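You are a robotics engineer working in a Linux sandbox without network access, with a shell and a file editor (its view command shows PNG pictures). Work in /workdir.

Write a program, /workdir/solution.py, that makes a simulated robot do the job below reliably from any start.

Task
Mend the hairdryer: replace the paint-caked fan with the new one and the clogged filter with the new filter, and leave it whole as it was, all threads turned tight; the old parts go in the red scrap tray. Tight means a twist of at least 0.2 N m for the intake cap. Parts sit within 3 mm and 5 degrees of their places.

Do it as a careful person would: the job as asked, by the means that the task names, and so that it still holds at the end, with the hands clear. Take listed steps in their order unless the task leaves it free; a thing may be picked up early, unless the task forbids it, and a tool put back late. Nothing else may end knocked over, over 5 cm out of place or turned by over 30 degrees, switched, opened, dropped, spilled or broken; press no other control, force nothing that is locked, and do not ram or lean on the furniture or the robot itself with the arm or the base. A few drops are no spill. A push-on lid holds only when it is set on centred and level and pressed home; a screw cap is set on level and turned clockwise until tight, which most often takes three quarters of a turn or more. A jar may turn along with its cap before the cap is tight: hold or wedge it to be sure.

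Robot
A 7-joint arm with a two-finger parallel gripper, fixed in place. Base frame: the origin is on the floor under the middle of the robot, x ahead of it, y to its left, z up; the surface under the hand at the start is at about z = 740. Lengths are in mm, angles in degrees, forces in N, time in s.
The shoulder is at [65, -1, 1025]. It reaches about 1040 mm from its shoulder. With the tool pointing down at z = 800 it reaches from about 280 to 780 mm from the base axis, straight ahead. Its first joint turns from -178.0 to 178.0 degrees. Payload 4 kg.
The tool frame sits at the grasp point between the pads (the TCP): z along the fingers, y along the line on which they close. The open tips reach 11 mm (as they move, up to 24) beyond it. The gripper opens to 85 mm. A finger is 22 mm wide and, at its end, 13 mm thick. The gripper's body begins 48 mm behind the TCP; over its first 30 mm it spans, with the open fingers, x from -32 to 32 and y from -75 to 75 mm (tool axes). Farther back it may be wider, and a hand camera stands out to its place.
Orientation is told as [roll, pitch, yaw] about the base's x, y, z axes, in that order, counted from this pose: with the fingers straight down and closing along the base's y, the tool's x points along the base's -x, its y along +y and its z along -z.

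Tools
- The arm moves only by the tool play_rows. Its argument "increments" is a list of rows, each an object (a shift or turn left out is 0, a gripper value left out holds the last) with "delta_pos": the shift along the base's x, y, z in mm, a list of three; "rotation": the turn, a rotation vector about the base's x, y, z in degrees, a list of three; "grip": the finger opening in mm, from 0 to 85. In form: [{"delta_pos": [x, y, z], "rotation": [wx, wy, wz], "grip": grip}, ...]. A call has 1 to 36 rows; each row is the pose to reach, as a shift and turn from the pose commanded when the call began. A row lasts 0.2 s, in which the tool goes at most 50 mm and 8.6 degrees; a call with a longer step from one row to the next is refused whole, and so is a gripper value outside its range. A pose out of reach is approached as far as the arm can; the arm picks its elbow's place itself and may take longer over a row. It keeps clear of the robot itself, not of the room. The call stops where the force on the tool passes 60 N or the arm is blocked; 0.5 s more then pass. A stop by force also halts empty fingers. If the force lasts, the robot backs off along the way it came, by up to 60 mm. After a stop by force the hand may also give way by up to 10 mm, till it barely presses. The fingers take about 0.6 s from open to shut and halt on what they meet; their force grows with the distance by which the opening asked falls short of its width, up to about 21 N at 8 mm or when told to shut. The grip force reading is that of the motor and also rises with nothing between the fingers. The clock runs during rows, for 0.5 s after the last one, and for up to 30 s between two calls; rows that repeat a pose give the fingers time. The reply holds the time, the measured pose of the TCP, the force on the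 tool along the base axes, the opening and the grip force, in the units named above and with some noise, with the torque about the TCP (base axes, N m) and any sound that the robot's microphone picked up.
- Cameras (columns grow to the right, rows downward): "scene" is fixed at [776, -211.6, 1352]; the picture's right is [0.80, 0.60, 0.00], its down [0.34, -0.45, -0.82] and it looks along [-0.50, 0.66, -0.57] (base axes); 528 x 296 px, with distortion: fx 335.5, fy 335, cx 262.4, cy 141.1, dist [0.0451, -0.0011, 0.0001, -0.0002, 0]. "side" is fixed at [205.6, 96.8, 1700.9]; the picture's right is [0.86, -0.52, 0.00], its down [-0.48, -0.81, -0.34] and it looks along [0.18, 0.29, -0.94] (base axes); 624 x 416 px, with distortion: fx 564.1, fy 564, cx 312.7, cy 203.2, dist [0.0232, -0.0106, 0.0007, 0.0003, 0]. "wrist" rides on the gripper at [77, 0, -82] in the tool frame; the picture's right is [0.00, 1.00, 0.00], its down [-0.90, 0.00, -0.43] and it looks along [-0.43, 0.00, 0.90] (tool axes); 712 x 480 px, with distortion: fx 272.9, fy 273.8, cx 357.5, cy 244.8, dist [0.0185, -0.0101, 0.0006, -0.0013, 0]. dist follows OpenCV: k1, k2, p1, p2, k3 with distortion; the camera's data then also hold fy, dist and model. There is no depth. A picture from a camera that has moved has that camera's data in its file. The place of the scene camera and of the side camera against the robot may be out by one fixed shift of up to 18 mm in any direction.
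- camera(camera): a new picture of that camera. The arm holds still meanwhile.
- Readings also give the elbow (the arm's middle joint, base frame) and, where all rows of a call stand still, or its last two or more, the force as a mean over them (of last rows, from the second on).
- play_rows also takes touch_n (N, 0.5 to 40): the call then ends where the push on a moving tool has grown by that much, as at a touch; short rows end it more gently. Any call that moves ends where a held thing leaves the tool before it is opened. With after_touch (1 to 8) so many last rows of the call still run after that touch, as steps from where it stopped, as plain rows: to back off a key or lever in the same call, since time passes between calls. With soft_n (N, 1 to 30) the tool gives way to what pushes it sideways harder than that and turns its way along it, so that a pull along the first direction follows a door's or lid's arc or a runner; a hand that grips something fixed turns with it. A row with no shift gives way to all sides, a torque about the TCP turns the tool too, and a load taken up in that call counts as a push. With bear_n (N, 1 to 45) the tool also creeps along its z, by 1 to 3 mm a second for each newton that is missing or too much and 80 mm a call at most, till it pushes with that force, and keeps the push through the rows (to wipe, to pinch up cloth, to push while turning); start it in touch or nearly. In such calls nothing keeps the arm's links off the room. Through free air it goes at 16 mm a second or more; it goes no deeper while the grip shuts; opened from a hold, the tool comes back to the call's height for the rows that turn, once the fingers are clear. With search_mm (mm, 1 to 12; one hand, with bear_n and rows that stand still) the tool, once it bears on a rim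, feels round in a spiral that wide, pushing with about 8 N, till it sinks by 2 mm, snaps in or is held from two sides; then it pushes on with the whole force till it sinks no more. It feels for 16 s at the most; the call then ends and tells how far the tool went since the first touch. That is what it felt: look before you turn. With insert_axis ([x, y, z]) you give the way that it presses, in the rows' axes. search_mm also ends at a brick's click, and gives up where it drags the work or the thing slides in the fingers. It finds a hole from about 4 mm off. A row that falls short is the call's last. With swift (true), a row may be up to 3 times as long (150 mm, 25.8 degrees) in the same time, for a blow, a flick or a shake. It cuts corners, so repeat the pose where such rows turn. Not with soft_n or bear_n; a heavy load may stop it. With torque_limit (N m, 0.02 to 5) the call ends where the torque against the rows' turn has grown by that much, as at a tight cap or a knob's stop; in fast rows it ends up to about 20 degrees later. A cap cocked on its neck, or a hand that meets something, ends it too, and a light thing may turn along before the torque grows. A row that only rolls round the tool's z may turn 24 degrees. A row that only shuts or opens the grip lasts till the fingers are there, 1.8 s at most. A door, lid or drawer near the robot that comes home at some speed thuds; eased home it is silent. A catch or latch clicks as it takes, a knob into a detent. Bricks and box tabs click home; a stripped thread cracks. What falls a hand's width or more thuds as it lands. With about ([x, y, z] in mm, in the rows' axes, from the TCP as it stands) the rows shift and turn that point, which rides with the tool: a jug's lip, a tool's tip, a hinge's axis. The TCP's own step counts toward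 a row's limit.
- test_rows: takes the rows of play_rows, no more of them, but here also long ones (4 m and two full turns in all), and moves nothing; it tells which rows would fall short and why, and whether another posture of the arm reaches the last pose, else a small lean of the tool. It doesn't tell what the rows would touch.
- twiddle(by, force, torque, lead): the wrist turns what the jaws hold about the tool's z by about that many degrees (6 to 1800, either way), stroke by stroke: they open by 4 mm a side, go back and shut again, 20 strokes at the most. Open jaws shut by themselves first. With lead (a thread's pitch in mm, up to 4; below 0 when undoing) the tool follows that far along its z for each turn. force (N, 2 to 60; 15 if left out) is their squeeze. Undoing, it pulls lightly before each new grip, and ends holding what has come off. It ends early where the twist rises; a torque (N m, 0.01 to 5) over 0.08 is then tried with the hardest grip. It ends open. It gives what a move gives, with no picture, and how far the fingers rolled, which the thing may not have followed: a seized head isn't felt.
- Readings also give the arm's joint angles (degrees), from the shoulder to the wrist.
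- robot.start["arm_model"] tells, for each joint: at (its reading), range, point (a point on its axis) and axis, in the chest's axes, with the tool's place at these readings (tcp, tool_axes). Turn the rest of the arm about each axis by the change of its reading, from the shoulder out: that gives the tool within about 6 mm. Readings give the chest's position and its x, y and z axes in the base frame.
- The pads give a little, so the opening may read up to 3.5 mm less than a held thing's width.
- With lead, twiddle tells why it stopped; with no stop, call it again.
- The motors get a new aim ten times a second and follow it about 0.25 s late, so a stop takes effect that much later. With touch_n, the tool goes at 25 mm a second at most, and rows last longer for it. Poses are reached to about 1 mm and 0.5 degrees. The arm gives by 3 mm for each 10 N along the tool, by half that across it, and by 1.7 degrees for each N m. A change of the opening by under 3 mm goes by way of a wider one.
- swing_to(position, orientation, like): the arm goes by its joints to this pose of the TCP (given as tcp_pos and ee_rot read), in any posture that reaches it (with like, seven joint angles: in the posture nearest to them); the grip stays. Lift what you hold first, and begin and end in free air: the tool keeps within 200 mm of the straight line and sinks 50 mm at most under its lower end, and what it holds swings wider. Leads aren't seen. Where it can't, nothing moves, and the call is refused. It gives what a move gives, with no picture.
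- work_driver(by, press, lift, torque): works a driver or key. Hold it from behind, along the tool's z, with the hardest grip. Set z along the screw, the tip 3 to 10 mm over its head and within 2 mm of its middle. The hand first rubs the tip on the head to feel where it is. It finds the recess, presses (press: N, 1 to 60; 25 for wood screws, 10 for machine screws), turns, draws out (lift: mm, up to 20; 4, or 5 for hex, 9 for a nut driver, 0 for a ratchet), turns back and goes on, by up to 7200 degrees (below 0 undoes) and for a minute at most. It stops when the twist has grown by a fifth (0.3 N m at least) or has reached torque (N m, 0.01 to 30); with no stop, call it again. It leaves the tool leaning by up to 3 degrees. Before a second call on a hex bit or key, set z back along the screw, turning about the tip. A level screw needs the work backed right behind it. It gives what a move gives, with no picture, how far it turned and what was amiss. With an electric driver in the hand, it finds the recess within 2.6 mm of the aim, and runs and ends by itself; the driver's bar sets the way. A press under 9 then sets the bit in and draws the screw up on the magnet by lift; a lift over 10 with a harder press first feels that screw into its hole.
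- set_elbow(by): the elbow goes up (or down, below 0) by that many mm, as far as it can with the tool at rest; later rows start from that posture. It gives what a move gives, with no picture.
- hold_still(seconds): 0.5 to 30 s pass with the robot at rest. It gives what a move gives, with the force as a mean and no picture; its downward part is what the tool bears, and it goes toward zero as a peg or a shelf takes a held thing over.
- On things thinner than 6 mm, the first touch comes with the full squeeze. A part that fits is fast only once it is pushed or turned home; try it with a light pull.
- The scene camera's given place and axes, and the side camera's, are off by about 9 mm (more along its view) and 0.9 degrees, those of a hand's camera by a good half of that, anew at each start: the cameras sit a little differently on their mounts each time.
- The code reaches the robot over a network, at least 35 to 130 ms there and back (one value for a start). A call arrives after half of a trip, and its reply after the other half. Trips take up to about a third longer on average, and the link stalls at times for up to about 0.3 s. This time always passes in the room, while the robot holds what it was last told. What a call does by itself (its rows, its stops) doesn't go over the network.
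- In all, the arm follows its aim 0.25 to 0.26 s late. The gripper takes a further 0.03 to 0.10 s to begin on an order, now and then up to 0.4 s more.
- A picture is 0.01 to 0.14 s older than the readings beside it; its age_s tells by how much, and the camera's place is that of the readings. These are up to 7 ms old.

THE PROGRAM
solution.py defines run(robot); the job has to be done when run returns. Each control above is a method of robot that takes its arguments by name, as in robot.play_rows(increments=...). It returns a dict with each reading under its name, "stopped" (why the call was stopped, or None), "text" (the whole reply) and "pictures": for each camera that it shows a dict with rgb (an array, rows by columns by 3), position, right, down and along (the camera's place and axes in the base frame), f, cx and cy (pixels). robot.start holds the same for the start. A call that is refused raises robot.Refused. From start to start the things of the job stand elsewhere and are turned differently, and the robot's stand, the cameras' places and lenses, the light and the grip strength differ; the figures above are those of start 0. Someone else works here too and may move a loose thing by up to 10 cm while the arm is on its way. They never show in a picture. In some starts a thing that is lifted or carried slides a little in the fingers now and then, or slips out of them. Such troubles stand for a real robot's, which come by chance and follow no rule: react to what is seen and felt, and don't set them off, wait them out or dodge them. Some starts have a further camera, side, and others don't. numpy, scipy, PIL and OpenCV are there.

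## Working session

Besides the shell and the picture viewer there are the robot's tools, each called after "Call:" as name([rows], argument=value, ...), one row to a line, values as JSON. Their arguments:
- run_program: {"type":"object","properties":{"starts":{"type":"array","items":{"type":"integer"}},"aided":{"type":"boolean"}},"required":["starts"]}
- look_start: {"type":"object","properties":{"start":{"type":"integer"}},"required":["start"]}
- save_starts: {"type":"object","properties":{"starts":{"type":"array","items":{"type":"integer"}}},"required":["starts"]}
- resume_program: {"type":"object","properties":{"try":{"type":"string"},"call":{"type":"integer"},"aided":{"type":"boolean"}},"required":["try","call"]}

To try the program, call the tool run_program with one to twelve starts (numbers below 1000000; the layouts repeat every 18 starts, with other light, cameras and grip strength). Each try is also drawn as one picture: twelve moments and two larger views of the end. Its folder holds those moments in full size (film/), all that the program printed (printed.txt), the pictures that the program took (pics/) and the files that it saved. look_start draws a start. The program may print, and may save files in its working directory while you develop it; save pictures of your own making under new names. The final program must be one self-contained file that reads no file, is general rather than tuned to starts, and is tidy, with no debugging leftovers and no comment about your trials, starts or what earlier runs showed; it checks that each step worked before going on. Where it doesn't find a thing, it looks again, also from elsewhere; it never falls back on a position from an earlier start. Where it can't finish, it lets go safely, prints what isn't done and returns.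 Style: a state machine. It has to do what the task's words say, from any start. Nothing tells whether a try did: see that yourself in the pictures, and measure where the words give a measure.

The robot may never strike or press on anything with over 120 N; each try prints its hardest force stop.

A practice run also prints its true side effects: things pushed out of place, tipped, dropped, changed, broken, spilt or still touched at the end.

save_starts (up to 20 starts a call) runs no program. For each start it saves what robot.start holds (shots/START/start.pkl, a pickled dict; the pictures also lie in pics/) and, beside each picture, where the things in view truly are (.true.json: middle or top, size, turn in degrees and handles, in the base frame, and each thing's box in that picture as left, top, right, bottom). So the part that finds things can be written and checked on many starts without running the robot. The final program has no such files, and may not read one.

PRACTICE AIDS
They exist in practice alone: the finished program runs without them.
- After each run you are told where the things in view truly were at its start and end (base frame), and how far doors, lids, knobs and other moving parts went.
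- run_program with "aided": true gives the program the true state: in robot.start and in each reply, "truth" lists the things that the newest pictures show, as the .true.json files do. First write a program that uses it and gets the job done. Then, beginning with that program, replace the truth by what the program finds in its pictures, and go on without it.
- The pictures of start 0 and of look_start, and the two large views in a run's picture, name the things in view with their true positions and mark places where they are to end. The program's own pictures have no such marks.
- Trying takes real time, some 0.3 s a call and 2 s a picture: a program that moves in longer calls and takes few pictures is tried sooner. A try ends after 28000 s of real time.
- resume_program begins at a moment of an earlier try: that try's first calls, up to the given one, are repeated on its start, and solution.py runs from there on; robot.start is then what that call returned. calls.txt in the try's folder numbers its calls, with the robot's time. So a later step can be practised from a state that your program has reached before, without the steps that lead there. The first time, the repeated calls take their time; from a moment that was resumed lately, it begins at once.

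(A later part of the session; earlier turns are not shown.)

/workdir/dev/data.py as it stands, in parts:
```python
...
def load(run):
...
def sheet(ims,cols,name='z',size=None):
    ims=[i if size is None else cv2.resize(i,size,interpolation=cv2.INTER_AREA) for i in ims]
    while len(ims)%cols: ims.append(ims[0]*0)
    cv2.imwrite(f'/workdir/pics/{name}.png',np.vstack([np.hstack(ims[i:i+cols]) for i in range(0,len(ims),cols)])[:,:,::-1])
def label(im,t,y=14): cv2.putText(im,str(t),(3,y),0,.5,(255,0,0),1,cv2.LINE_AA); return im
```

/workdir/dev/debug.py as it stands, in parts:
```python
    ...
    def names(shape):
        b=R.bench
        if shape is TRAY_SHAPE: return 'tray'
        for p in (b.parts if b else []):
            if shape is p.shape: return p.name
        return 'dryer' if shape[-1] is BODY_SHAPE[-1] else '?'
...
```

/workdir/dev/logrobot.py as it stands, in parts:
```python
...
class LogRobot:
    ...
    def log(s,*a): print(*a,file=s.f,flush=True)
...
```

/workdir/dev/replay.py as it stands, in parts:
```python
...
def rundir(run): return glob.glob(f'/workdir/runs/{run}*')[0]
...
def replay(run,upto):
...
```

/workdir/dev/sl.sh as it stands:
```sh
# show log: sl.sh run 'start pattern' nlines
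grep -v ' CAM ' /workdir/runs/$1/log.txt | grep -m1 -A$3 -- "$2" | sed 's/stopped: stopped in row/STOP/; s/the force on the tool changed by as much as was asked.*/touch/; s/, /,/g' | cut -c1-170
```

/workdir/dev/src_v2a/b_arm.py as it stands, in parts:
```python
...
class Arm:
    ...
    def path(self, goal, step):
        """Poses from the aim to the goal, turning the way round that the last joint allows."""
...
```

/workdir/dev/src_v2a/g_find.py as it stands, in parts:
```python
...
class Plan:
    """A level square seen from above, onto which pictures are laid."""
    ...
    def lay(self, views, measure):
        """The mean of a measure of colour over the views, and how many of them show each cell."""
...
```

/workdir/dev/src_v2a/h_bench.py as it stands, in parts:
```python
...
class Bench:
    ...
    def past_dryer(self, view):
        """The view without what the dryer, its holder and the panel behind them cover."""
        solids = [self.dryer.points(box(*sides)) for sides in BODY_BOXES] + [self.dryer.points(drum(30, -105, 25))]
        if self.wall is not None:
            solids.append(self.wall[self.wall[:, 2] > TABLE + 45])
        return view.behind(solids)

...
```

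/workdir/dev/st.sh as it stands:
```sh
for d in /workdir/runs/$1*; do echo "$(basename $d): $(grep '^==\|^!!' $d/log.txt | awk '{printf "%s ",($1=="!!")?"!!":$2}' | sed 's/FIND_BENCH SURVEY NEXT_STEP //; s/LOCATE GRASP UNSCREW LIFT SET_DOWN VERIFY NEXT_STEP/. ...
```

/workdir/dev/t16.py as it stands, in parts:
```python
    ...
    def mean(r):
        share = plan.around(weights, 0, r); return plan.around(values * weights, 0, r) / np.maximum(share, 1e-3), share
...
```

Call:
run_program(starts=[103,105,136,137,138,139,140,141,142,143,144,145], aided=true)

```text
start 103: the program ran to its end; ended at 387 s after 191 calls; force stops 0; side effects: none; picture: runs/023_start103/film.png
truly, at the start (base frame, mm): new fan middle [309.0, 554.0, 757.0], turned -33.0 degrees; new filter middle [446.0, 520.0, 764.0], turned 41.0 degrees; intake cap middle [521.0, 417.0, 901.0], turned -45.0 degrees; clogged filter middle [521.0, 417.0, 903.0], turned -45.0 degrees; red scrap tray top [677.0, 260.0, 750.0], turned -45.0 degrees
truly, at the end (base frame, mm): new fan middle [522.0, 417.0, 904.0], turned -45.0 degrees; new filter middle [522.0, 417.0, 903.0], turned 26.0 degrees; intake cap middle [522.0, 417.0, 901.0], turned -46.0 degrees; paint-caked fan middle [657.0, 238.0, 763.0], turned -60.0 degrees; clogged filter middle [699.0, 281.0, 768.0], turned 162.0 degrees; red scrap tray top [677.0, 260.0, 750.0], turned -45.0 degrees; scrap tray middle [677.0, 260.0, 757.0], turned -45.0 degrees; travel hairdryer middle [557.0, 381.0, 833.0], turned -45.0 degrees; iron holder middle [539.0, 398.0, 803.0], turned -45.0 degrees; repair board middle [543.0, 395.0, 743.0], turned -45.0 degrees
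Trouble in CARRY: a move was stopped: stopped in row 8: the held thing left the tool; the commanded pose is now the measured one
The dryer has its new fan and filter, its cap is tight, and the old parts lie in the tray.
calls 191 pics 46 t 386.9 cpu 42

start 105: the program ran to its end; ended at 334 s after 150 calls; force stops 0; side effects: none; picture: runs/023_start105/film.png
truly, at the start (base frame, mm): new fan middle [316.0, 392.0, 759.0], turned 139.0 degrees; new filter middle [277.0, 454.0, 764.0], turned -165.0 degrees; intake cap middle [450.0, 417.0, 901.0], turned -45.0 degrees; clogged filter middle [450.0, 417.0, 903.0], turned -45.0 degrees; red scrap tray top [607.0, 260.0, 750.0], turned -45.0 degrees
truly, at the end (base frame, mm): new fan middle [451.0, 417.0, 904.0], turned 136.0 degrees; new filter middle [451.0, 417.0, 903.0], turned -177.0 degrees; intake cap middle [451.0, 417.0, 901.0], turned 56.0 degrees; paint-caked fan middle [628.0, 283.0, 763.0], turned -79.0 degrees; clogged filter middle [586.0, 240.0, 768.0], turned -59.0 degrees; red scrap tray top [607.0, 260.0, 750.0], turned -45.0 degrees; scrap tray middle [607.0, 260.0, 757.0], turned -45.0 degrees; travel hairdryer middle [486.0, 381.0, 833.0], turned -45.0 degrees; iron holder middle [469.0, 398.0, 803.0], turned -45.0 degrees; repair board middle [472.0, 395.0, 743.0], turned -45.0 degrees; hairdryer leaflet middle [670.0, 620.0, 873.0], turned -41.0 degrees
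The dryer has its new fan and filter, its cap is tight, and the old parts lie in the tray.
calls 150 pics 38 t 334.2 cpu 35

start 136: the program ran to its end; ended at 332 s after 159 calls; force stops 0; side effects: none; picture: runs/023_start136/film.png
truly, at the start (base frame, mm): new fan middle [268.0, 467.0, 759.0], turned 145.0 degrees; new filter middle [282.0, 543.0, 762.0], turned -51.0 degrees; intake cap middle [450.0, 346.0, 901.0], turned -45.0 degrees; clogged filter middle [450.0, 346.0, 903.0], turned -45.0 degrees; red scrap tray top [607.0, 189.0, 750.0], turned -45.0 degrees; travel hairdryer middle [486.0, 310.0, 833.0], turned -45.0 degrees; iron holder middle [469.0, 327.0, 803.0], turned -45.0 degrees; scrap tray middle [607.0, 189.0, 757.0], turned -45.0 degrees; repair board middle [472.0, 324.0, 743.0], turned -45.0 degrees; hairdryer leaflet middle [662.0, 502.0, 873.0], turned -39.0 degrees
truly, at the end (base frame, mm): new fan middle [450.0, 346.0, 904.0], turned 136.0 degrees; new filter middle [450.0, 346.0, 903.0], turned -79.0 degrees; intake cap middle [450.0, 346.0, 901.0], turned 47.0 degrees; paint-caked fan middle [635.0, 215.0, 763.0], turned -40.0 degrees; clogged filter middle [585.0, 168.0, 768.0], turned 43.0 degrees; red scrap tray top [607.0, 189.0, 750.0], turned -45.0 degrees; scrap tray middle [607.0, 189.0, 757.0], turned -45.0 degrees; travel hairdryer middle [486.0, 310.0, 833.0], turned -44.0 degrees; iron holder middle [469.0, 327.0, 803.0], turned -45.0 degrees; repair board middle [472.0, 324.0, 743.0], turned -45.0 degrees; hairdryer leaflet middle [662.0, 502.0, 873.0], turned -39.0 degrees
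The dryer has its new fan and filter, its cap is tight, and the old parts lie in the tray.
calls 159 pics 39 t 331.4 cpu 33

start 137: the program ran to its end; ended at 418 s after 243 calls; force stops 0; side effects: none; picture: runs/023_start137/film.png
truly, at the start (base frame, mm): new fan middle [211.0, 600.0, 757.0], turned -66.0 degrees; new filter middle [290.0, 622.0, 764.0], turned 83.0 degrees; intake cap middle [450.0, 488.0, 901.0], turned -45.0 degrees; clogged filter middle [450.0, 488.0, 903.0], turned -45.0 degrees; red scrap tray top [607.0, 331.0, 750.0], turned -45.0 degrees; scrap tray middle [607.0, 331.0, 757.0], turned -45.0 degrees
truly, at the end (base frame, mm): new fan middle [450.0, 487.0, 904.0], turned -104.0 degrees; new filter middle [450.0, 487.0, 903.0], turned 69.0 degrees; intake cap middle [450.0, 487.0, 901.0], turned -140.0 degrees; paint-caked fan middle [586.0, 309.0, 763.0], turned -80.0 degrees; clogged filter middle [628.0, 352.0, 768.0], turned -121.0 degrees; red scrap tray top [607.0, 331.0, 750.0], turned -45.0 degrees; scrap tray middle [607.0, 331.0, 757.0], turned -45.0 degrees; travel hairdryer middle [486.0, 452.0, 833.0], turned -44.0 degrees; iron holder middle [469.0, 469.0, 803.0], turned -45.0 degrees; repair board middle [472.0, 465.0, 743.0], turned -45.0 degrees; hairdryer leaflet middle [713.0, 620.0, 873.0], turned -45.0 degrees
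The dryer has its new fan and filter, its cap is tight, and the old parts lie in the tray.
calls 243 pics 53 t 418.0 cpu 38

start 138: the program ran to its end; ended at 162 s after 62 calls; force stops 0; side effects: td cap is still touched; picture: runs/023_start138/film.png
truly, at the start (base frame, mm): new fan middle [342.0, 651.0, 759.0], turned 142.0 degrees; new filter middle [395.0, 585.0, 764.0], turned -113.0 degrees; intake cap middle [450.0, 488.0, 901.0], turned -45.0 degrees; clogged filter middle [450.0, 488.0, 903.0], turned -45.0 degrees; red scrap tray top [607.0, 331.0, 750.0], turned -45.0 degrees
truly, at the end (base frame, mm): new fan middle [342.0, 651.0, 759.0], turned 142.0 degrees; new filter middle [395.0, 585.0, 764.0], turned -113.0 degrees; intake cap middle [86.0, 154.0, 764.0], turned 108.0 degrees; clogged filter middle [450.0, 487.0, 903.0], turned -44.0 degrees; red scrap tray top [607.0, 331.0, 750.0], turned -45.0 degrees
Trouble in SET_DOWN: a move fell short
Trouble in SET_DOWN: a move fell short
Trouble in SET_DOWN: a move fell short
Trouble in SET_DOWN: a move fell short
Trouble in RECOVER: a move fell short
Trouble in SET_DOWN: a move fell short
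Trouble in SET_DOWN: a move fell short
Trouble in SET_DOWN: a move fell short
Not done: the intake cap is not fitted; the new filter is not fitted; the clogged filter is not in the tray; the new fan is not fitted; the paint-caked fan is not in the tray
calls 62 pics 15 t 161.9 cpu 20

start 139: the program ran to its end; ended at 322 s after 167 calls; force stops 0; side effects: none; picture: runs/023_start139/film.png
truly, at the start (base frame, mm): new fan middle [309.0, 554.0, 757.0], turned -33.0 degrees; new filter middle [446.0, 520.0, 764.0], turned 41.0 degrees; intake cap middle [521.0, 417.0, 901.0], turned -45.0 degrees; clogged filter middle [521.0, 417.0, 903.0], turned -45.0 degrees; red scrap tray top [677.0, 260.0, 750.0], turned -45.0 degrees; travel hairdryer middle [557.0, 381.0, 833.0], turned -45.0 degrees; iron holder middle [540.0, 398.0, 803.0], turned -45.0 degrees; repair board middle [543.0, 395.0, 743.0], turned -45.0 degrees
truly, at the end (base frame, mm): new fan middle [521.0, 416.0, 904.0], turned -46.0 degrees; new filter middle [521.0, 416.0, 903.0], turned 27.0 degrees; intake cap middle [521.0, 416.0, 901.0], turned -63.0 degrees; paint-caked fan middle [657.0, 240.0, 763.0], turned -80.0 degrees; clogged filter middle [700.0, 281.0, 768.0], turned -121.0 degrees; red scrap tray top [677.0, 260.0, 750.0], turned -45.0 degrees; scrap tray middle [677.0, 260.0, 757.0], turned -45.0 degrees; travel hairdryer middle [557.0, 381.0, 833.0], turned -44.0 degrees; iron holder middle [540.0, 398.0, 803.0], turned -45.0 degrees; repair board middle [543.0, 395.0, 743.0], turned -45.0 degrees
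The dryer has its new fan and filter, its cap is tight, and the old parts lie in the tray.
calls 167 pics 38 t 321.8 cpu 32

start 140: the program ran to its end; ended at 244 s after 86 calls; force stops 0; side effects: td cap on the floor; picture: runs/023_start140/film.png
truly, at the start (base frame, mm): new fan middle [543.0, 378.0, 759.0], turned -55.0 degrees; new filter middle [492.0, 441.0, 764.0], turned 129.0 degrees; intake cap middle [450.0, 346.0, 901.0], turned -45.0 degrees; clogged filter middle [450.0, 346.0, 903.0], turned -45.0 degrees; red scrap tray top [607.0, 189.0, 750.0], turned -45.0 degrees
truly, at the end (base frame, mm): new fan middle [543.0, 378.0, 759.0], turned -55.0 degrees; new filter middle [492.0, 441.0, 764.0], turned 129.0 degrees; intake cap middle [146.0, 267.0, 24.0], turned -83.0 degrees; clogged filter middle [449.0, 346.0, 903.0], turned -45.0 degrees; red scrap tray top [607.0, 189.0, 750.0], turned -45.0 degrees; travel hairdryer middle [486.0, 310.0, 833.0], turned -44.0 degrees; iron holder middle [469.0, 327.0, 803.0], turned -45.0 degrees; repair board middle [472.0, 324.0, 743.0], turned -45.0 degrees
Trouble in SET_DOWN: the intake cap met no surface
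Trouble in SET_DOWN: the intake cap met no surface
Trouble in SET_DOWN: the intake cap met no surface
Trouble in SET_DOWN: the intake cap met no surface
Trouble in SET_DOWN: the intake cap met no surface
Trouble in SET_DOWN: the intake cap met no surface
Trouble in SET_DOWN: the intake cap met no surface
Trouble in SET_DOWN: the intake cap met no surface
Not done: the intake cap is not fitted; the new filter is not fitted; the clogged filter is not in the tray; the new fan is not fitted; the paint-caked fan is not in the tray
calls 86 pics 16 t 244.2 cpu 27

start 141: the program ran to its end; ended at 327 s after 166 calls; force stops 0; side effects: none; picture: runs/023_start141/film.png
truly, at the start (base frame, mm): new fan middle [316.0, 392.0, 759.0], turned 139.0 degrees; new filter middle [277.0, 454.0, 764.0], turned -165.0 degrees; intake cap middle [450.0, 417.0, 901.0], turned -45.0 degrees; clogged filter middle [450.0, 417.0, 903.0], turned -45.0 degrees; red scrap tray top [607.0, 260.0, 750.0], turned -45.0 degrees; travel hairdryer middle [486.0, 381.0, 833.0], turned -45.0 degrees; iron holder middle [469.0, 398.0, 803.0], turned -45.0 degrees; repair board middle [472.0, 395.0, 743.0], turned -45.0 degrees
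truly, at the end (base frame, mm): new fan middle [450.0, 416.0, 904.0], turned 135.0 degrees; new filter middle [450.0, 416.0, 903.0], turned 178.0 degrees; intake cap middle [450.0, 416.0, 901.0], turned 99.0 degrees; paint-caked fan middle [579.0, 231.0, 763.0], turned -21.0 degrees; clogged filter middle [628.0, 280.0, 768.0], turned 41.0 degrees; red scrap tray top [607.0, 260.0, 750.0], turned -45.0 degrees; scrap tray middle [607.0, 260.0, 757.0], turned -45.0 degrees; travel hairdryer middle [486.0, 381.0, 833.0], turned -44.0 degrees; iron holder middle [469.0, 398.0, 803.0], turned -45.0 degrees; repair board middle [472.0, 394.0, 743.0], turned -45.0 degrees; hairdryer leaflet middle [670.0, 620.0, 873.0], turned -41.0 degrees
The dryer has its new fan and filter, its cap is tight, and the old parts lie in the tray.
calls 166 pics 38 t 326.7 cpu 29

start 142: the program ran to its end; ended at 336 s after 173 calls; force stops 0; side effects: none; picture: runs/023_start142/film.png
truly, at the start (base frame, mm): new fan middle [233.0, 662.0, 759.0], turned -165.0 degrees; new filter middle [325.0, 684.0, 764.0], turned -138.0 degrees; intake cap middle [450.0, 559.0, 901.0], turned -45.0 degrees; clogged filter middle [450.0, 558.0, 903.0], turned -45.0 degrees; red scrap tray top [607.0, 402.0, 750.0], turned -45.0 degrees
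truly, at the end (base frame, mm): new fan middle [451.0, 558.0, 904.0], turned 135.0 degrees; new filter middle [451.0, 558.0, 903.0], turned -154.0 degrees; intake cap middle [451.0, 558.0, 901.0], turned -45.0 degrees; paint-caked fan middle [587.0, 382.0, 763.0], turned -79.0 degrees; clogged filter middle [628.0, 424.0, 768.0], turned -139.0 degrees; red scrap tray top [607.0, 402.0, 750.0], turned -45.0 degrees; scrap tray middle [607.0, 402.0, 757.0], turned -45.0 degrees; travel hairdryer middle [486.0, 523.0, 833.0], turned -44.0 degrees; iron holder middle [469.0, 539.0, 803.0], turned -45.0 degrees; repair board middle [472.0, 536.0, 743.0], turned -45.0 degrees; hairdryer leaflet middle [609.0, 751.0, 873.0], turned -48.0 degrees
The dryer has its new fan and filter, its cap is tight, and the old parts lie in the tray.
calls 173 pics 38 t 336.3 cpu 28

start 143: the program ran to its end; ended at 345 s after 180 calls; force stops 0; side effects: none; picture: runs/023_start143/film.png
truly, at the start (base frame, mm): new fan middle [294.0, 741.0, 759.0], turned -169.0 degrees; new filter middle [284.0, 621.0, 764.0], turned -108.0 degrees; intake cap middle [344.0, 523.0, 901.0], turned -45.0 degrees; clogged filter middle [344.0, 523.0, 903.0], turned -45.0 degrees; red scrap tray top [501.0, 366.0, 750.0], turned -45.0 degrees
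truly, at the end (base frame, mm): new fan middle [344.0, 523.0, 904.0], turned 137.0 degrees; new filter middle [344.0, 523.0, 903.0], turned -121.0 degrees; intake cap middle [344.0, 523.0, 901.0], turned -29.0 degrees; paint-caked fan middle [480.0, 345.0, 763.0], turned -79.0 degrees; clogged filter middle [521.0, 387.0, 768.0], turned -140.0 degrees; red scrap tray top [501.0, 366.0, 750.0], turned -45.0 degrees; scrap tray middle [501.0, 366.0, 757.0], turned -45.0 degrees; travel hairdryer middle [380.0, 487.0, 833.0], turned -44.0 degrees; iron holder middle [363.0, 504.0, 803.0], turned -45.0 degrees; repair board middle [366.0, 501.0, 743.0], turned -45.0 degrees
The dryer has its new fan and filter, its cap is tight, and the old parts lie in the tray.
calls 180 pics 44 t 345.1 cpu 36

start 144: the program ran to its end; ended at 430 s after 200 calls; force stops 0; side effects: none; picture: runs/023_start144/film.png
truly, at the start (base frame, mm): new fan middle [325.0, 561.0, 759.0], turned -1.0 degrees; new filter middle [195.0, 518.0, 762.0], turned -135.0 degrees; intake cap middle [379.0, 346.0, 901.0], turned -45.0 degrees; clogged filter middle [379.0, 346.0, 903.0], turned -45.0 degrees; red scrap tray top [536.0, 189.0, 750.0], turned -45.0 degrees; travel hairdryer middle [415.0, 310.0, 833.0], turned -45.0 degrees
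truly, at the end (base frame, mm): new fan middle [379.0, 346.0, 904.0], turned -44.0 degrees; new filter middle [379.0, 346.0, 903.0], turned -164.0 degrees; intake cap middle [379.0, 346.0, 901.0], turned -129.0 degrees; paint-caked fan middle [558.0, 211.0, 763.0], turned -60.0 degrees; clogged filter middle [516.0, 168.0, 768.0], turned 41.0 degrees; red scrap tray top [536.0, 190.0, 750.0], turned -45.0 degrees; scrap tray middle [536.0, 190.0, 757.0], turned -45.0 degrees; travel hairdryer middle [416.0, 311.0, 833.0], turned -44.0 degrees; iron holder middle [398.0, 328.0, 803.0], turned -45.0 degrees; repair board middle [402.0, 324.0, 743.0], turned -45.0 degrees; hairdryer leaflet middle [566.0, 572.0, 873.0], turned -38.0 degrees
The dryer has its new fan and filter, its cap is tight, and the old parts lie in the tray.
calls 200 pics 46 t 430.1 cpu 53

start 145: the program ran to its end; ended at 365 s after 184 calls; force stops 0; side effects: none; picture: runs/023_start145/film.png
truly, at the start (base frame, mm): new fan middle [291.0, 556.0, 759.0], turned -154.0 degrees; new filter middle [443.0, 726.0, 764.0], turned -57.0 degrees; intake cap middle [485.0, 523.0, 901.0], turned -45.0 degrees; clogged filter middle [485.0, 523.0, 903.0], turned -45.0 degrees; red scrap tray top [642.0, 366.0, 750.0], turned -45.0 degrees
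truly, at the end (base frame, mm): new fan middle [486.0, 522.0, 904.0], turned -164.0 degrees; new filter middle [486.0, 523.0, 903.0], turned -82.0 degrees; intake cap middle [486.0, 523.0, 901.0], turned -77.0 degrees; paint-caked fan middle [656.0, 394.0, 763.0], turned -60.0 degrees; clogged filter middle [621.0, 344.0, 768.0], turned 161.0 degrees; red scrap tray top [642.0, 366.0, 750.0], turned -45.0 degrees; scrap tray middle [642.0, 366.0, 757.0], turned -45.0 degrees; travel hairdryer middle [522.0, 487.0, 833.0], turned -44.0 degrees; iron holder middle [504.0, 504.0, 803.0], turned -45.0 degrees; repair board middle [508.0, 501.0, 743.0], turned -45.0 degrees
Trouble in ALIGN: the intake cap has shifted too far in the fingers
The dryer has its new fan and filter, its cap is tight, and the old parts lie in the tray.
calls 184 pics 45 t 365.2 cpu 41
```

View /workdir/runs/023_start140/film.png

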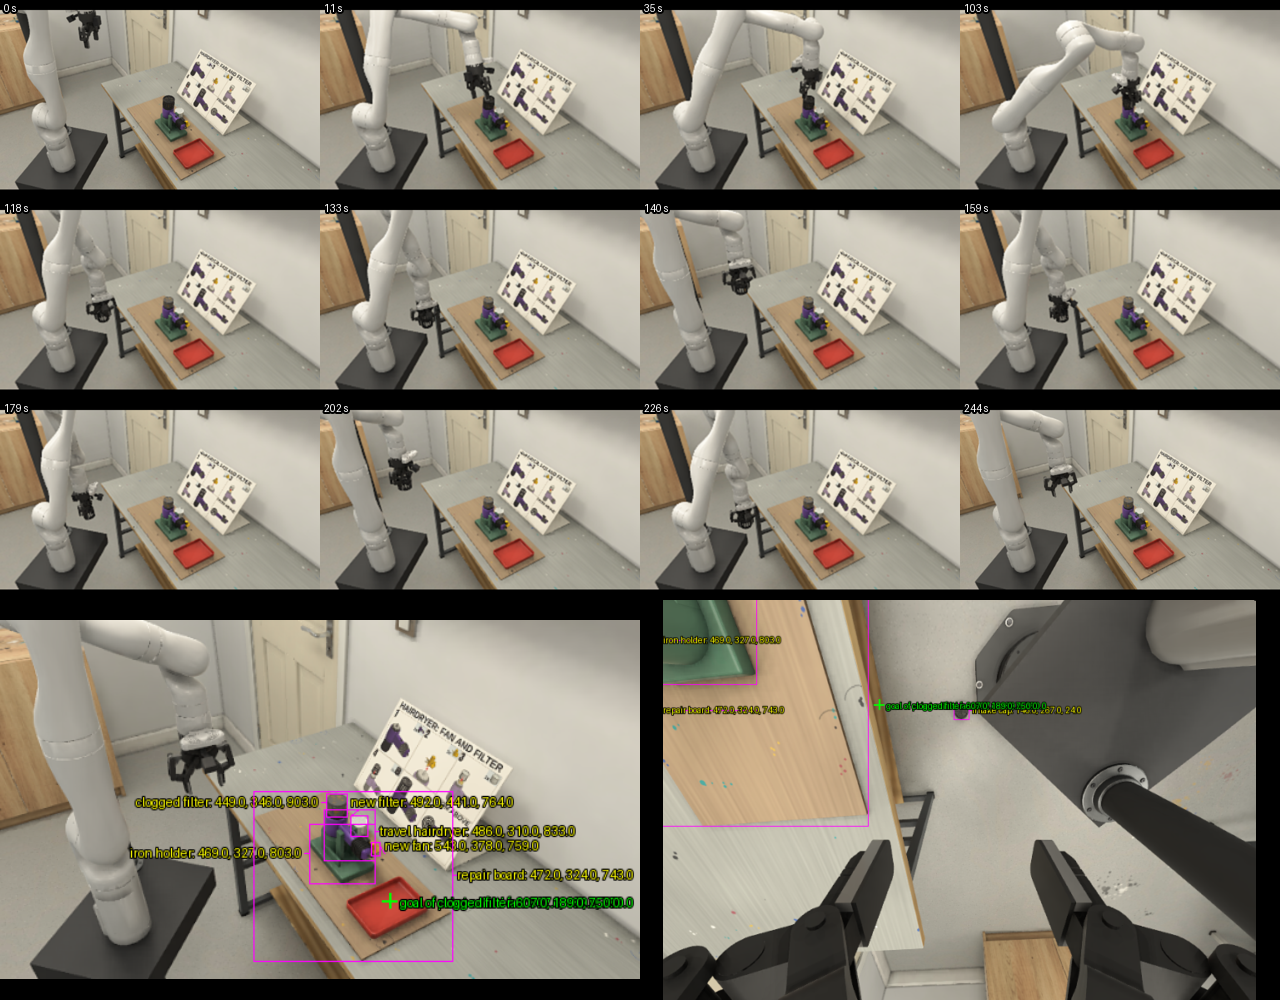

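```bash
cd /workdir; sh dev/st.sh 023; sh dev/sl.sh 023_start138 '== SET_DOWN' 14;  sh dev/sl.sh 023_start140 '== SET_DOWN' 14; ls runs/023_start140/pics | head -30
```

```text
023_start103: . . . + LGL CARRY !! RECOVER > SEARCH > LOCATE > + + end 
023_start105: . . . + + + end 
023_start136: . . . + + + end 
023_start137: . . . + LOCATE GRASP LOCATE LGL CARRY ALIGN LOWER ALIGN LOWER ALIGN LOWER ALIGN LOWER ALIGN LOWER VERIFY > + end 
023_start138: LOCATE GRASP UNSCREW LIFT SET_DOWN !! RECOVER SET_DOWN !! RECOVER SET_DOWN !! RECOVER SET_DOWN !! RECOVER !! RECOVER SET_DOWN !! RECOVER SET_DOWN !! RECOVER SET_DOWN !! GIVE_UP REPORT 
023_start139: . . . + + + end 
023_start140: LOCATE GRASP UNSCREW LIFT SET_DOWN !! RECOVER SET_DOWN !! RECOVER SET_DOWN !! RECOVER SET_DOWN !! RECOVER SET_DOWN !! RECOVER SET_DOWN !! RECOVER SET_DOWN !! RECOVER SET_DOWN !! GIVE_UP REPORT 
023_start141: . . . + + + end 
023_start142: . . . + + + end 
023_start143: . . . + LGL CARRY ALIGN LOWER ALIGN LOWER ALIGN LOWER VERIFY > + end 
023_start144: SEARCH > . . . + + + end 
023_start145: . . . + + LGL CARRY ALIGN !! RECOVER SET_DOWN VERIFY > LOCATE > + end 
== SET_DOWN intake cap call 20 cpu 14
21 play [2] t=101.1 p=[449.6,487.3,996.6] r=[2.1,0.2,39.8] F=[-0.3,-0.5,-1.0] w=57.6 j4=42.8 j7=156.4 
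22 play [14] t=104.4 p=[97.9,151.4,997.7] r=[0.0,-0.3,24.7] F=[0.3,0.0,-0.8] w=57.6 j4=129.7 j7=158.1 
    fit look_with_part intake cap v1 0.76 820 [ 96.6 150.7 992.2] tilt 0.8/150 ch [ 0.7  0.3  1.   0.7 -0.4 -0. ] TRUE [98.0,151.0,993.0] 1
24 play [8] t=106.8 p=[98.1,151.8,894.0] r=[0.4,0.1,24.7] F=[-0.1,-0.7,0.1] w=57.6 j4=145.0 j7=149.5 out of reach,approached as far as the arm can: row 5 (row 5: joint 4 
!!  Trouble('a move fell short')
== RECOVER intake cap call 24 cpu 15
25 hold {'seconds': 1.0} t=108.3 p=[98.2,152.0,894.2] r=[0.4,0.1,24.7] F=[0.11,0.17,-0.01] w=57.6 j4=145.0 j7=149.4 
26 play [5] t=110.1 p=[98.7,153.0,999.1] r=[0.5,0.1,24.7] F=[0.5,-0.1,-0.3] w=57.6 j4=129.5 j7=157.5 
== SET_DOWN intake cap call 26 cpu 15
27 play [1] t=111.0 p=[115.5,152.5,998.7] r=[0.4,0.2,24.7] F=[-0.3,1.0,-0.1] w=57.6 j4=129.1 j7=159.1 
    fit look_with_part intake cap v1 0.77 820 [113.9 151.7 993.1] tilt 0.3/139 ch [-0.  -0.   0.   0.1  0.  -0. ] TRUE [115.0,152.0,994.0] 0
29 play [8] t=113.9 p=[115.3,152.5,887.3] r=[0.4,0.1,24.7] F=[-0.2,0.3,-0.1] w=57.6 j4=145.0 j7=155.7 out of reach,approached as far as the arm can: row 6 (row 6: joint 4
!!  Trouble('a move fell short')
== RECOVER intake cap call 29 cpu 16
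== SET_DOWN intake cap call 23 cpu 15
24 play [2] t=106.7 p=[450.6,344.8,998.4] r=[1.9,-0.7,54.4] F=[-1.2,0.4,-0.6] w=57.1 j4=72.6 j7=172.8 
25 play [20] t=111.2 p=[271.1,301.7,999.5] r=[-0.5,1.1,-103.5] F=[-0.6,0.1,-0.1] w=57.1 j4=103.2 j7=17.6 
26 play [16] t=115.0 p=[129.2,266.3,998.3] r=[-0.2,-0.2,130.2] F=[0.1,-0.2,-0.2] w=57.1 j4=116.6 j7=-124.4 
    fit look_with_part intake cap v1 0.77 830 [128.8 267.  992.7] tilt 0.2/167 ch [-0.2 -0.1  0.3  0.4  0.2 -0. ] TRUE [129.0,266.0,993.0] 1
28 play [8] t=117.8 p=[128.9,266.4,820.7] r=[0.1,-0.2,130.2] F=[0.5,-0.9,0.0] w=57.1 j4=135.2 j7=-140.1 
29 play {'n': 7,'touch_n': 3} t=119.8 p=[129.6,268.2,786.6] r=[0.1,-0.2,130.2] F=[-0.3,-0.1,0.2] w=57.1 j4=136.9 j7=-143.0 
30 play {'n': 13,'touch_n': 2.5} t=122.9 p=[128.5,266.7,760.6] r=[0.1,-0.1,130.2] F=[0.1,-0.5,-0.1] w=57.1 j4=138.2 j7=-144.3 
!!  Trouble('the intake cap met no surface')
== RECOVER intake cap call 30 cpu 15
31 hold {'seconds': 1.0} t=124.5 p=[128.6,267.0,760.8] r=[0.1,-0.2,130.2] F=[0.08,-0.02,-0.35] w=57.1 j4=138.2 j7=-144.3 
32 play [10] t=127.0 p=[131.3,268.6,994.7] r=[0.4,-0.4,130.2] F=[-0.8,-0.1,-0.4] w=57.1 j4=116.5 j7=-123.8 
== SET_DOWN intake cap call 32 cpu 15
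33 play [1] t=128.0 p=[147.8,268.5,996.1] r=[0.4,-0.4,129.7] F=[0.8,0.9,0.2] w=57.1 j4=115.7 j7=-121.3 
    fit look_with_part intake cap v1 0.76 830 [147.5 268.7 990.4] tilt 0.3/45 ch [ 0.1 -0.  -0.   0.1  0.   0. ] TRUE [148.0,268.0,990.0] 0
000_scene.json
000_scene.png
000_side.json
000_side.png
000_wrist.json
000_wrist.png
002_wrist.json
002_wrist.png
005_wrist.json
005_wrist.png
007_wrist.json
007_wrist.png
010_wrist.json
010_wrist.png
013_wrist.json
013_wrist.png
015_wrist.json
015_wrist.png
018_wrist.json
018_wrist.png
034_wrist.json
034_wrist.png
043_wrist.json
043_wrist.png
052_wrist.json
052_wrist.png
060_wrist.json
060_wrist.png
069_wrist.json
069_wrist.png
```

```bash
cd /workdir/dev; cat data.py | head -40; cat > t30.py <<'E'
from replay import *
import sys
ims=[]
for d in sorted(glob.glob('/workdir/runs/023*')):
    run=os.path.basename(d)
    R,rob=replay(run,12)
    if R.bench is None: R,rob=replay(run,13)
    b=R.bench; views=[b.past_dryer(v) for v in R.views[:6]]
    P=Plan(np.array([*b.dryer.pos[:2],b.floor]),400,2.5)
    rgb=np.dstack([P.lay(views,lambda x:x[...,c]-8)[0] for c in range(3)]).clip(0,255).astype(np.uint8)
    w=np.uint8(P.lay(views,is_wood)[0]>.5)
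    cs,_=cv2.findContours(w,cv2.RETR_LIST,cv2.CHAIN_APPROX_NONE); cv2.drawContours(rgb,cs,-1,(0,0,255),1)
    ims.append(label(np.ascontiguousarray(rgb[::-1]),run[4:]))
    pickle.dump((R.views[:6],b.dryer,b.floor,b.wall,b.tray),open(f'/tmp/sv_{run}.pkl','wb'))
sheet(ims,4)
E
OMP_NUM_THREADS=1 python t30.py
```

```text
import pickle,glob,cv2,numpy as np,os
def load(run):
    d=f'/workdir/runs/{run}' if not run.startswith('/') else run
    idx=pickle.load(open(d+'/index.pkl','rb'))
    files={c:sorted(glob.glob(f'{d}/pics/*_{c}.png'),key=lambda f:int(os.path.basename(f).split('_')[0])) for c in('wrist','scene','side')}
    k={c:0 for c in files}
    for e in idx:
        for c,p in e['pics'].items():
            p['file']=files[c][k[c]] if k[c]<len(files[c]) else None; k[c]+=1
        e['truth']={t['name']:t for t in e['rep'].get('truth') or []}
    return idx
def pic(e,c='wrist'):
    p=dict(e['pics'][c]); p['rgb']=cv2.imread(p['file'])[:,:,::-1].copy(); return p
def sheet(ims,cols,name='z',size=None):
    ims=[i if size is None else cv2.resize(i,size,interpolation=cv2.INTER_AREA) for i in ims]
    while len(ims)%cols: ims.append(ims[0]*0)
    cv2.imwrite(f'/workdir/pics/{name}.png',np.vstack([np.hstack(ims[i:i+cols]) for i in range(0,len(ims),cols)])[:,:,::-1])
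def label(im,t,y=14): cv2.putText(im,str(t),(3,y),0,.5,(255,0,0),1,cv2.LINE_AA); return im
```

View /workdir/pics/z.png

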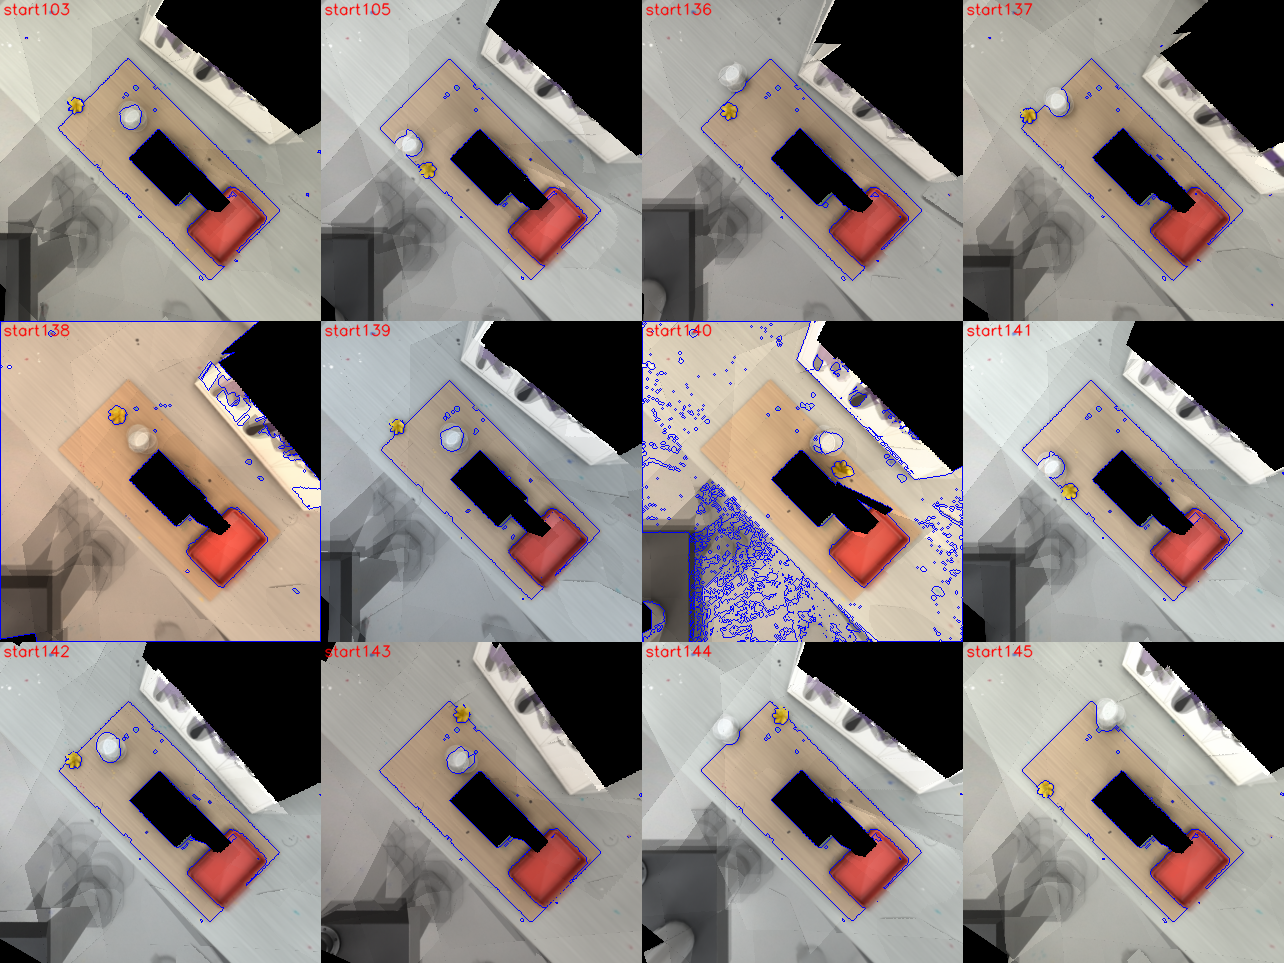

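Call:
save_starts(starts=[200,201,202,203,204,205,206,207,208,209,210,211,212,213,214,215,216,217,218,219])

```text
shots/200: start.pkl, pics/000_scene.true.json, pics/000_wrist.true.json, pics/000_side.true.json
shots/201: start.pkl, pics/000_scene.true.json, pics/000_wrist.true.json, pics/000_side.true.json
shots/202: start.pkl, pics/000_scene.true.json, pics/000_wrist.true.json, pics/000_side.true.json
shots/203: start.pkl, pics/000_scene.true.json, pics/000_wrist.true.json, pics/000_side.true.json
shots/204: start.pkl, pics/000_scene.true.json, pics/000_wrist.true.json, pics/000_side.true.json
shots/205: start.pkl, pics/000_scene.true.json, pics/000_wrist.true.json, pics/000_side.true.json
shots/206: start.pkl, pics/000_scene.true.json, pics/000_wrist.true.json, pics/000_side.true.json
shots/207: start.pkl, pics/000_scene.true.json, pics/000_wrist.true.json, pics/000_side.true.json
shots/208: start.pkl, pics/000_scene.true.json, pics/000_wrist.true.json, pics/000_side.true.json
shots/209: start.pkl, pics/000_scene.true.json, pics/000_wrist.true.json, pics/000_side.true.json
shots/210: start.pkl, pics/000_scene.true.json, pics/000_wrist.true.json, pics/000_side.true.json
shots/211: start.pkl, pics/000_scene.true.json, pics/000_wrist.true.json, pics/000_side.true.json
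shots/212: start.pkl, pics/000_scene.true.json, pics/000_wrist.true.json, pics/000_side.true.json
shots/213: start.pkl, pics/000_scene.true.json, pics/000_wrist.true.json, pics/000_side.true.json
shots/214: start.pkl, pics/000_scene.true.json, pics/000_wrist.true.json, pics/000_side.true.json
shots/215: start.pkl, pics/000_scene.true.json, pics/000_wrist.true.json, pics/000_side.true.json
shots/216: start.pkl, pics/000_scene.true.json, pics/000_wrist.true.json, pics/000_side.true.json
shots/217: start.pkl, pics/000_scene.true.json, pics/000_wrist.true.json, pics/000_side.true.json
shots/218: start.pkl, pics/000_scene.true.json, pics/000_wrist.true.json, pics/000_side.true.json
shots/219: start.pkl, pics/000_scene.true.json, pics/000_wrist.true.json, pics/000_side.true.json
```

Call:
save_starts(starts=[220,221,222,223,224,225,226,227,228,229,230,231,232,233,234,235,236,237,238,239])

```text
shots/220: start.pkl, pics/000_scene.true.json, pics/000_wrist.true.json, pics/000_side.true.json
shots/221: start.pkl, pics/000_scene.true.json, pics/000_wrist.true.json, pics/000_side.true.json
shots/222: start.pkl, pics/000_scene.true.json, pics/000_wrist.true.json, pics/000_side.true.json
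shots/223: start.pkl, pics/000_scene.true.json, pics/000_wrist.true.json, pics/000_side.true.json
shots/224: start.pkl, pics/000_scene.true.json, pics/000_wrist.true.json, pics/000_side.true.json
shots/225: start.pkl, pics/000_scene.true.json, pics/000_wrist.true.json, pics/000_side.true.json
shots/226: start.pkl, pics/000_scene.true.json, pics/000_wrist.true.json, pics/000_side.true.json
shots/227: start.pkl, pics/000_scene.true.json, pics/000_wrist.true.json, pics/000_side.true.json
shots/228: start.pkl, pics/000_scene.true.json, pics/000_wrist.true.json, pics/000_side.true.json
shots/229: start.pkl, pics/000_scene.true.json, pics/000_wrist.true.json, pics/000_side.true.json
shots/230: start.pkl, pics/000_scene.true.json, pics/000_wrist.true.json, pics/000_side.true.json
shots/231: start.pkl, pics/000_scene.true.json, pics/000_wrist.true.json, pics/000_side.true.json
shots/232: start.pkl, pics/000_scene.true.json, pics/000_wrist.true.json, pics/000_side.true.json
shots/233: start.pkl, pics/000_scene.true.json, pics/000_wrist.true.json, pics/000_side.true.json
shots/234: start.pkl, pics/000_scene.true.json, pics/000_wrist.true.json, pics/000_side.true.json
shots/235: start.pkl, pics/000_scene.true.json, pics/000_wrist.true.json, pics/000_side.true.json
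shots/236: start.pkl, pics/000_scene.true.json, pics/000_wrist.true.json, pics/000_side.true.json
shots/237: start.pkl, pics/000_scene.true.json, pics/000_wrist.true.json, pics/000_side.true.json
shots/238: start.pkl, pics/000_scene.true.json, pics/000_wrist.true.json, pics/000_side.true.json
shots/239: start.pkl, pics/000_scene.true.json, pics/000_wrist.true.json, pics/000_side.true.json
```

Call:
save_starts(starts=[240,241,242,243,244,245,246,247,248,249,250,251,252,253,254,255,256,257,258,259])

```text
shots/240: start.pkl, pics/000_scene.true.json, pics/000_wrist.true.json, pics/000_side.true.json
shots/241: start.pkl, pics/000_scene.true.json, pics/000_wrist.true.json, pics/000_side.true.json
shots/242: start.pkl, pics/000_scene.true.json, pics/000_wrist.true.json, pics/000_side.true.json
shots/243: start.pkl, pics/000_scene.true.json, pics/000_wrist.true.json, pics/000_side.true.json
shots/244: start.pkl, pics/000_scene.true.json, pics/000_wrist.true.json, pics/000_side.true.json
shots/245: start.pkl, pics/000_scene.true.json, pics/000_wrist.true.json, pics/000_side.true.json
shots/246: start.pkl, pics/000_scene.true.json, pics/000_wrist.true.json, pics/000_side.true.json
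shots/247: start.pkl, pics/000_scene.true.json, pics/000_wrist.true.json, pics/000_side.true.json
shots/248: start.pkl, pics/000_scene.true.json, pics/000_wrist.true.json, pics/000_side.true.json
shots/249: start.pkl, pics/000_scene.true.json, pics/000_wrist.true.json, pics/000_side.true.json
shots/250: start.pkl, pics/000_scene.true.json, pics/000_wrist.true.json, pics/000_side.true.json
shots/251: start.pkl, pics/000_scene.true.json, pics/000_wrist.true.json, pics/000_side.true.json
shots/252: start.pkl, pics/000_scene.true.json, pics/000_wrist.true.json, pics/000_side.true.json
shots/253: start.pkl, pics/000_scene.true.json, pics/000_wrist.true.json, pics/000_side.true.json
shots/254: start.pkl, pics/000_scene.true.json, pics/000_wrist.true.json, pics/000_side.true.json
shots/255: start.pkl, pics/000_scene.true.json, pics/000_wrist.true.json, pics/000_side.true.json
shots/256: start.pkl, pics/000_scene.true.json, pics/000_wrist.true.json, pics/000_side.true.json
shots/257: start.pkl, pics/000_scene.true.json, pics/000_wrist.true.json, pics/000_side.true.json
shots/258: start.pkl, pics/000_scene.true.json, pics/000_wrist.true.json, pics/000_side.true.json
shots/259: start.pkl, pics/000_scene.true.json, pics/000_wrist.true.json, pics/000_side.true.json
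```

Call:
save_starts(starts=[260,261,262,263,264,265,266,267,268,269,270,271,272,273,274,275,276,277,278,279])

```text
shots/260: start.pkl, pics/000_scene.true.json, pics/000_wrist.true.json, pics/000_side.true.json
shots/261: start.pkl, pics/000_scene.true.json, pics/000_wrist.true.json, pics/000_side.true.json
shots/262: start.pkl, pics/000_scene.true.json, pics/000_wrist.true.json, pics/000_side.true.json
shots/263: start.pkl, pics/000_scene.true.json, pics/000_wrist.true.json, pics/000_side.true.json
shots/264: start.pkl, pics/000_scene.true.json, pics/000_wrist.true.json, pics/000_side.true.json
shots/265: start.pkl, pics/000_scene.true.json, pics/000_wrist.true.json, pics/000_side.true.json
shots/266: start.pkl, pics/000_scene.true.json, pics/000_wrist.true.json, pics/000_side.true.json
shots/267: start.pkl, pics/000_scene.true.json, pics/000_wrist.true.json, pics/000_side.true.json
shots/268: start.pkl, pics/000_scene.true.json, pics/000_wrist.true.json, pics/000_side.true.json
shots/269: start.pkl, pics/000_scene.true.json, pics/000_wrist.true.json, pics/000_side.true.json
shots/270: start.pkl, pics/000_scene.true.json, pics/000_wrist.true.json, pics/000_side.true.json
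shots/271: start.pkl, pics/000_scene.true.json, pics/000_wrist.true.json, pics/000_side.true.json
shots/272: start.pkl, pics/000_scene.true.json, pics/000_wrist.true.json, pics/000_side.true.json
shots/273: start.pkl, pics/000_scene.true.json, pics/000_wrist.true.json, pics/000_side.true.json
shots/274: start.pkl, pics/000_scene.true.json, pics/000_wrist.true.json, pics/000_side.true.json
shots/275: start.pkl, pics/000_scene.true.json, pics/000_wrist.true.json, pics/000_side.true.json
shots/276: start.pkl, pics/000_scene.true.json, pics/000_wrist.true.json, pics/000_side.true.json
shots/277: start.pkl, pics/000_scene.true.json, pics/000_wrist.true.json, pics/000_side.true.json
shots/278: start.pkl, pics/000_scene.true.json, pics/000_wrist.true.json, pics/000_side.true.json
shots/279: start.pkl, pics/000_scene.true.json, pics/000_wrist.true.json, pics/000_side.true.json
```

```bash
cd /workdir/dev; cat > t31.py <<'E'
from replay import *
rows=[];ims={}
for d in sorted(glob.glob('/workdir/shots/*'),key=lambda d:int(os.path.basename(d))):
    s=pickle.load(open(d+'/start.pkl','rb')); n=int(os.path.basename(d))
    r=[n]
    for c in('wrist','scene'):
        im=s['pictures'][c]['rgb'].astype(float); g=cv2.GaussianBlur(im,(0,0),2); m=(g.mean(2)>60)&(g.max(2)<250)
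        L=np.log(g[m]); r+=[np.median(L[:,0]-L[:,1]),np.median(L[:,2]-L[:,1]),np.median(g.mean(2)),np.mean(im.max(2)>=254)]
        if c=='wrist':
            gr=im.mean(2); hp=gr-cv2.GaussianBlur(gr,(0,0),1.2); r+=[np.median(np.abs(hp))*1.48, np.percentile(np.abs(cv2.Laplacian(cv2.GaussianBlur(gr,(0,0),.7),-1)),99.5)/np.median(gr)*100]
    r+=[s['joint angles'][2],'side' in s['pictures']]
    rows.append(r); ims[n]=s['pictures']['wrist']['rgb']
A=np.array(rows,float); print(len(A)); names='n r/g b/g lum sat noise sharp r/g b/g lum sat j3 side'.split()
pick=[]
for i,nm in enumerate(names[1:-1],1):
    o=np.argsort(A[:,i]); print(nm,np.round(np.percentile(A[:,i],[0,10,50,90,100]),2),'low',A[o[:3],0].astype(int),'high',A[o[-3:],0].astype(int))
    if i<7: pick+=[int(A[o[0],0]),int(A[o[-1],0])]
print(A[:,-1].mean())
sheet([label(cv2.resize(ims[n],(320,216),interpolation=cv2.INTER_AREA),n) for n in pick],4)
E
OMP_NUM_THREADS=1 python t31.py
```

```text
98
r/g [-0.05 -0.03  0.    0.03  0.07] low [200 215 229] high [204 258 233]
b/g [-0.09 -0.06 -0.03  0.01  0.03] low [240 258 233] high [262 227   2]
lum [119.47 144.71 159.56 173.84 192.37] low [274 216 204] high [253 203 200]
sat [0.   0.   0.   0.04 0.08] low [ 2  8 11] high [259 277 203]
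noise [0.91 0.97 1.09 1.28 1.48] low [256 214  12] high [ 16  17 261]
sharp [13.51 16.5  24.94 33.92 44.31] low [200 276 231] high [257  17 241]
r/g [-0.07 -0.03  0.    0.04  0.09] low [231 212 232] high [263 252   4]
b/g [-0.1  -0.07 -0.03  0.01  0.05] low [  4 278 217] high [  2 231 265]
lum [116.08 134.8  147.58 157.76 188.  ] low [271 232  12] high [242  14 227]
sat [0.   0.   0.   0.01 0.18] low [0 2 5] high [242  14 227]
j3 [-88.5  -39.73  -1.     2.03  74.5 ] low [ 14 261 273] high [262 246   3]
1.0
```

View /workdir/pics/z.png

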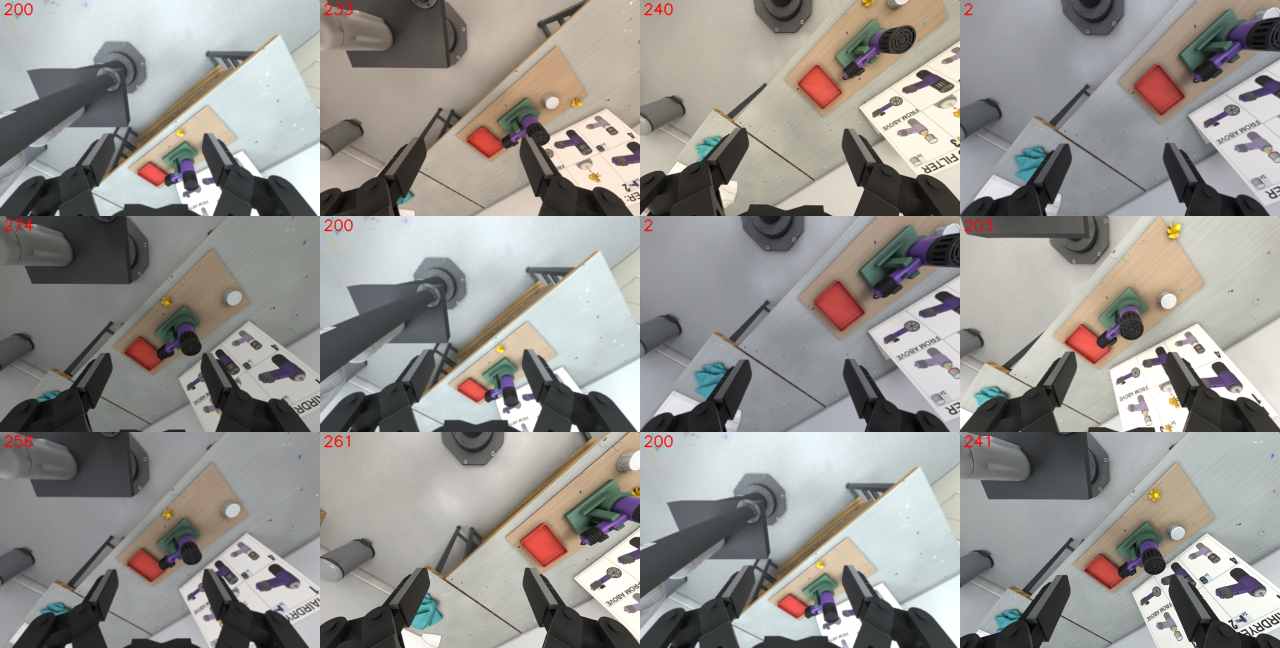

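```bash
cd /workdir/dev; cat > t32.py <<'E'
from replay import *
ims=[]
for run in('023_start138','023_start140','023_start139','023_start103'):
    fs=sorted(glob.glob(rundir(run)+'/pics/*_wrist.png')); o=[]
    for f in fs[:16]:
        im=cv2.imread(f)[:,:,::-1]; g=cv2.GaussianBlur(im.astype(float),(0,0),2); m=(g.mean(2)>60)&(g.max(2)<250); L=np.log(g[m])
        o.append('%.2f/%.2f/%d'%(np.median(L[:,0]-L[:,1]),np.median(L[:,2]-L[:,1]),np.median(g.mean(2))))
    print(run,' '.join(o))
    if len(ims)<8: ims+=[label(cv2.resize(cv2.imread(f)[:,:,::-1],(320,216),interpolation=cv2.INTER_AREA),run[4:]) for f in (fs[0],fs[1],fs[4],fs[7])]
sheet(ims,4)
E
OMP_NUM_THREADS=1 python t32.py
```

```text
023_start138 0.14/-0.14/177 0.13/-0.14/180 0.14/-0.15/170 0.14/-0.14/153 0.15/-0.15/150 0.14/-0.15/151 0.13/-0.15/173 0.13/-0.15/162 0.15/-0.14/110 0.14/-0.14/132 0.15/-0.14/87 0.14/-0.14/117 0.15/-0.14/84 0.15/-0.14/101 0.15/-0.14/95
023_start140 0.07/-0.11/183 0.06/-0.11/211 0.07/-0.11/156 0.07/-0.11/157 0.07/-0.12/163 0.07/-0.11/170 0.06/-0.11/180 0.07/-0.11/175 0.07/-0.11/131 0.07/-0.11/132 0.07/-0.11/135 0.07/-0.11/147 0.07/-0.11/141 0.07/-0.11/119 0.07/-0.11/138 0.07/-0.11/136
023_start139 -0.04/0.02/164 -0.04/0.02/137 -0.02/0.02/157 -0.03/0.02/151 -0.03/0.02/148 -0.03/0.02/149 -0.04/0.02/172 -0.03/0.02/171 -0.04/0.02/160 -0.04/0.02/175 -0.03/0.02/162 -0.05/0.02/149 -0.04/0.02/121 -0.03/0.02/148 -0.04/0.02/155 -0.03/0.02/116
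023_start103 0.01/-0.07/177 0.01/-0.07/151 0.02/-0.08/137 0.02/-0.07/154 0.02/-0.08/166 0.02/-0.08/136 0.01/-0.07/177 0.02/-0.08/143 0.01/-0.07/181 0.01/-0.08/176 0.02/-0.08/150 0.01/-0.07/170 0.01/-0.08/160 0.02/-0.08/166 0.01/-0.07/173 0.02/-0.08/146
```

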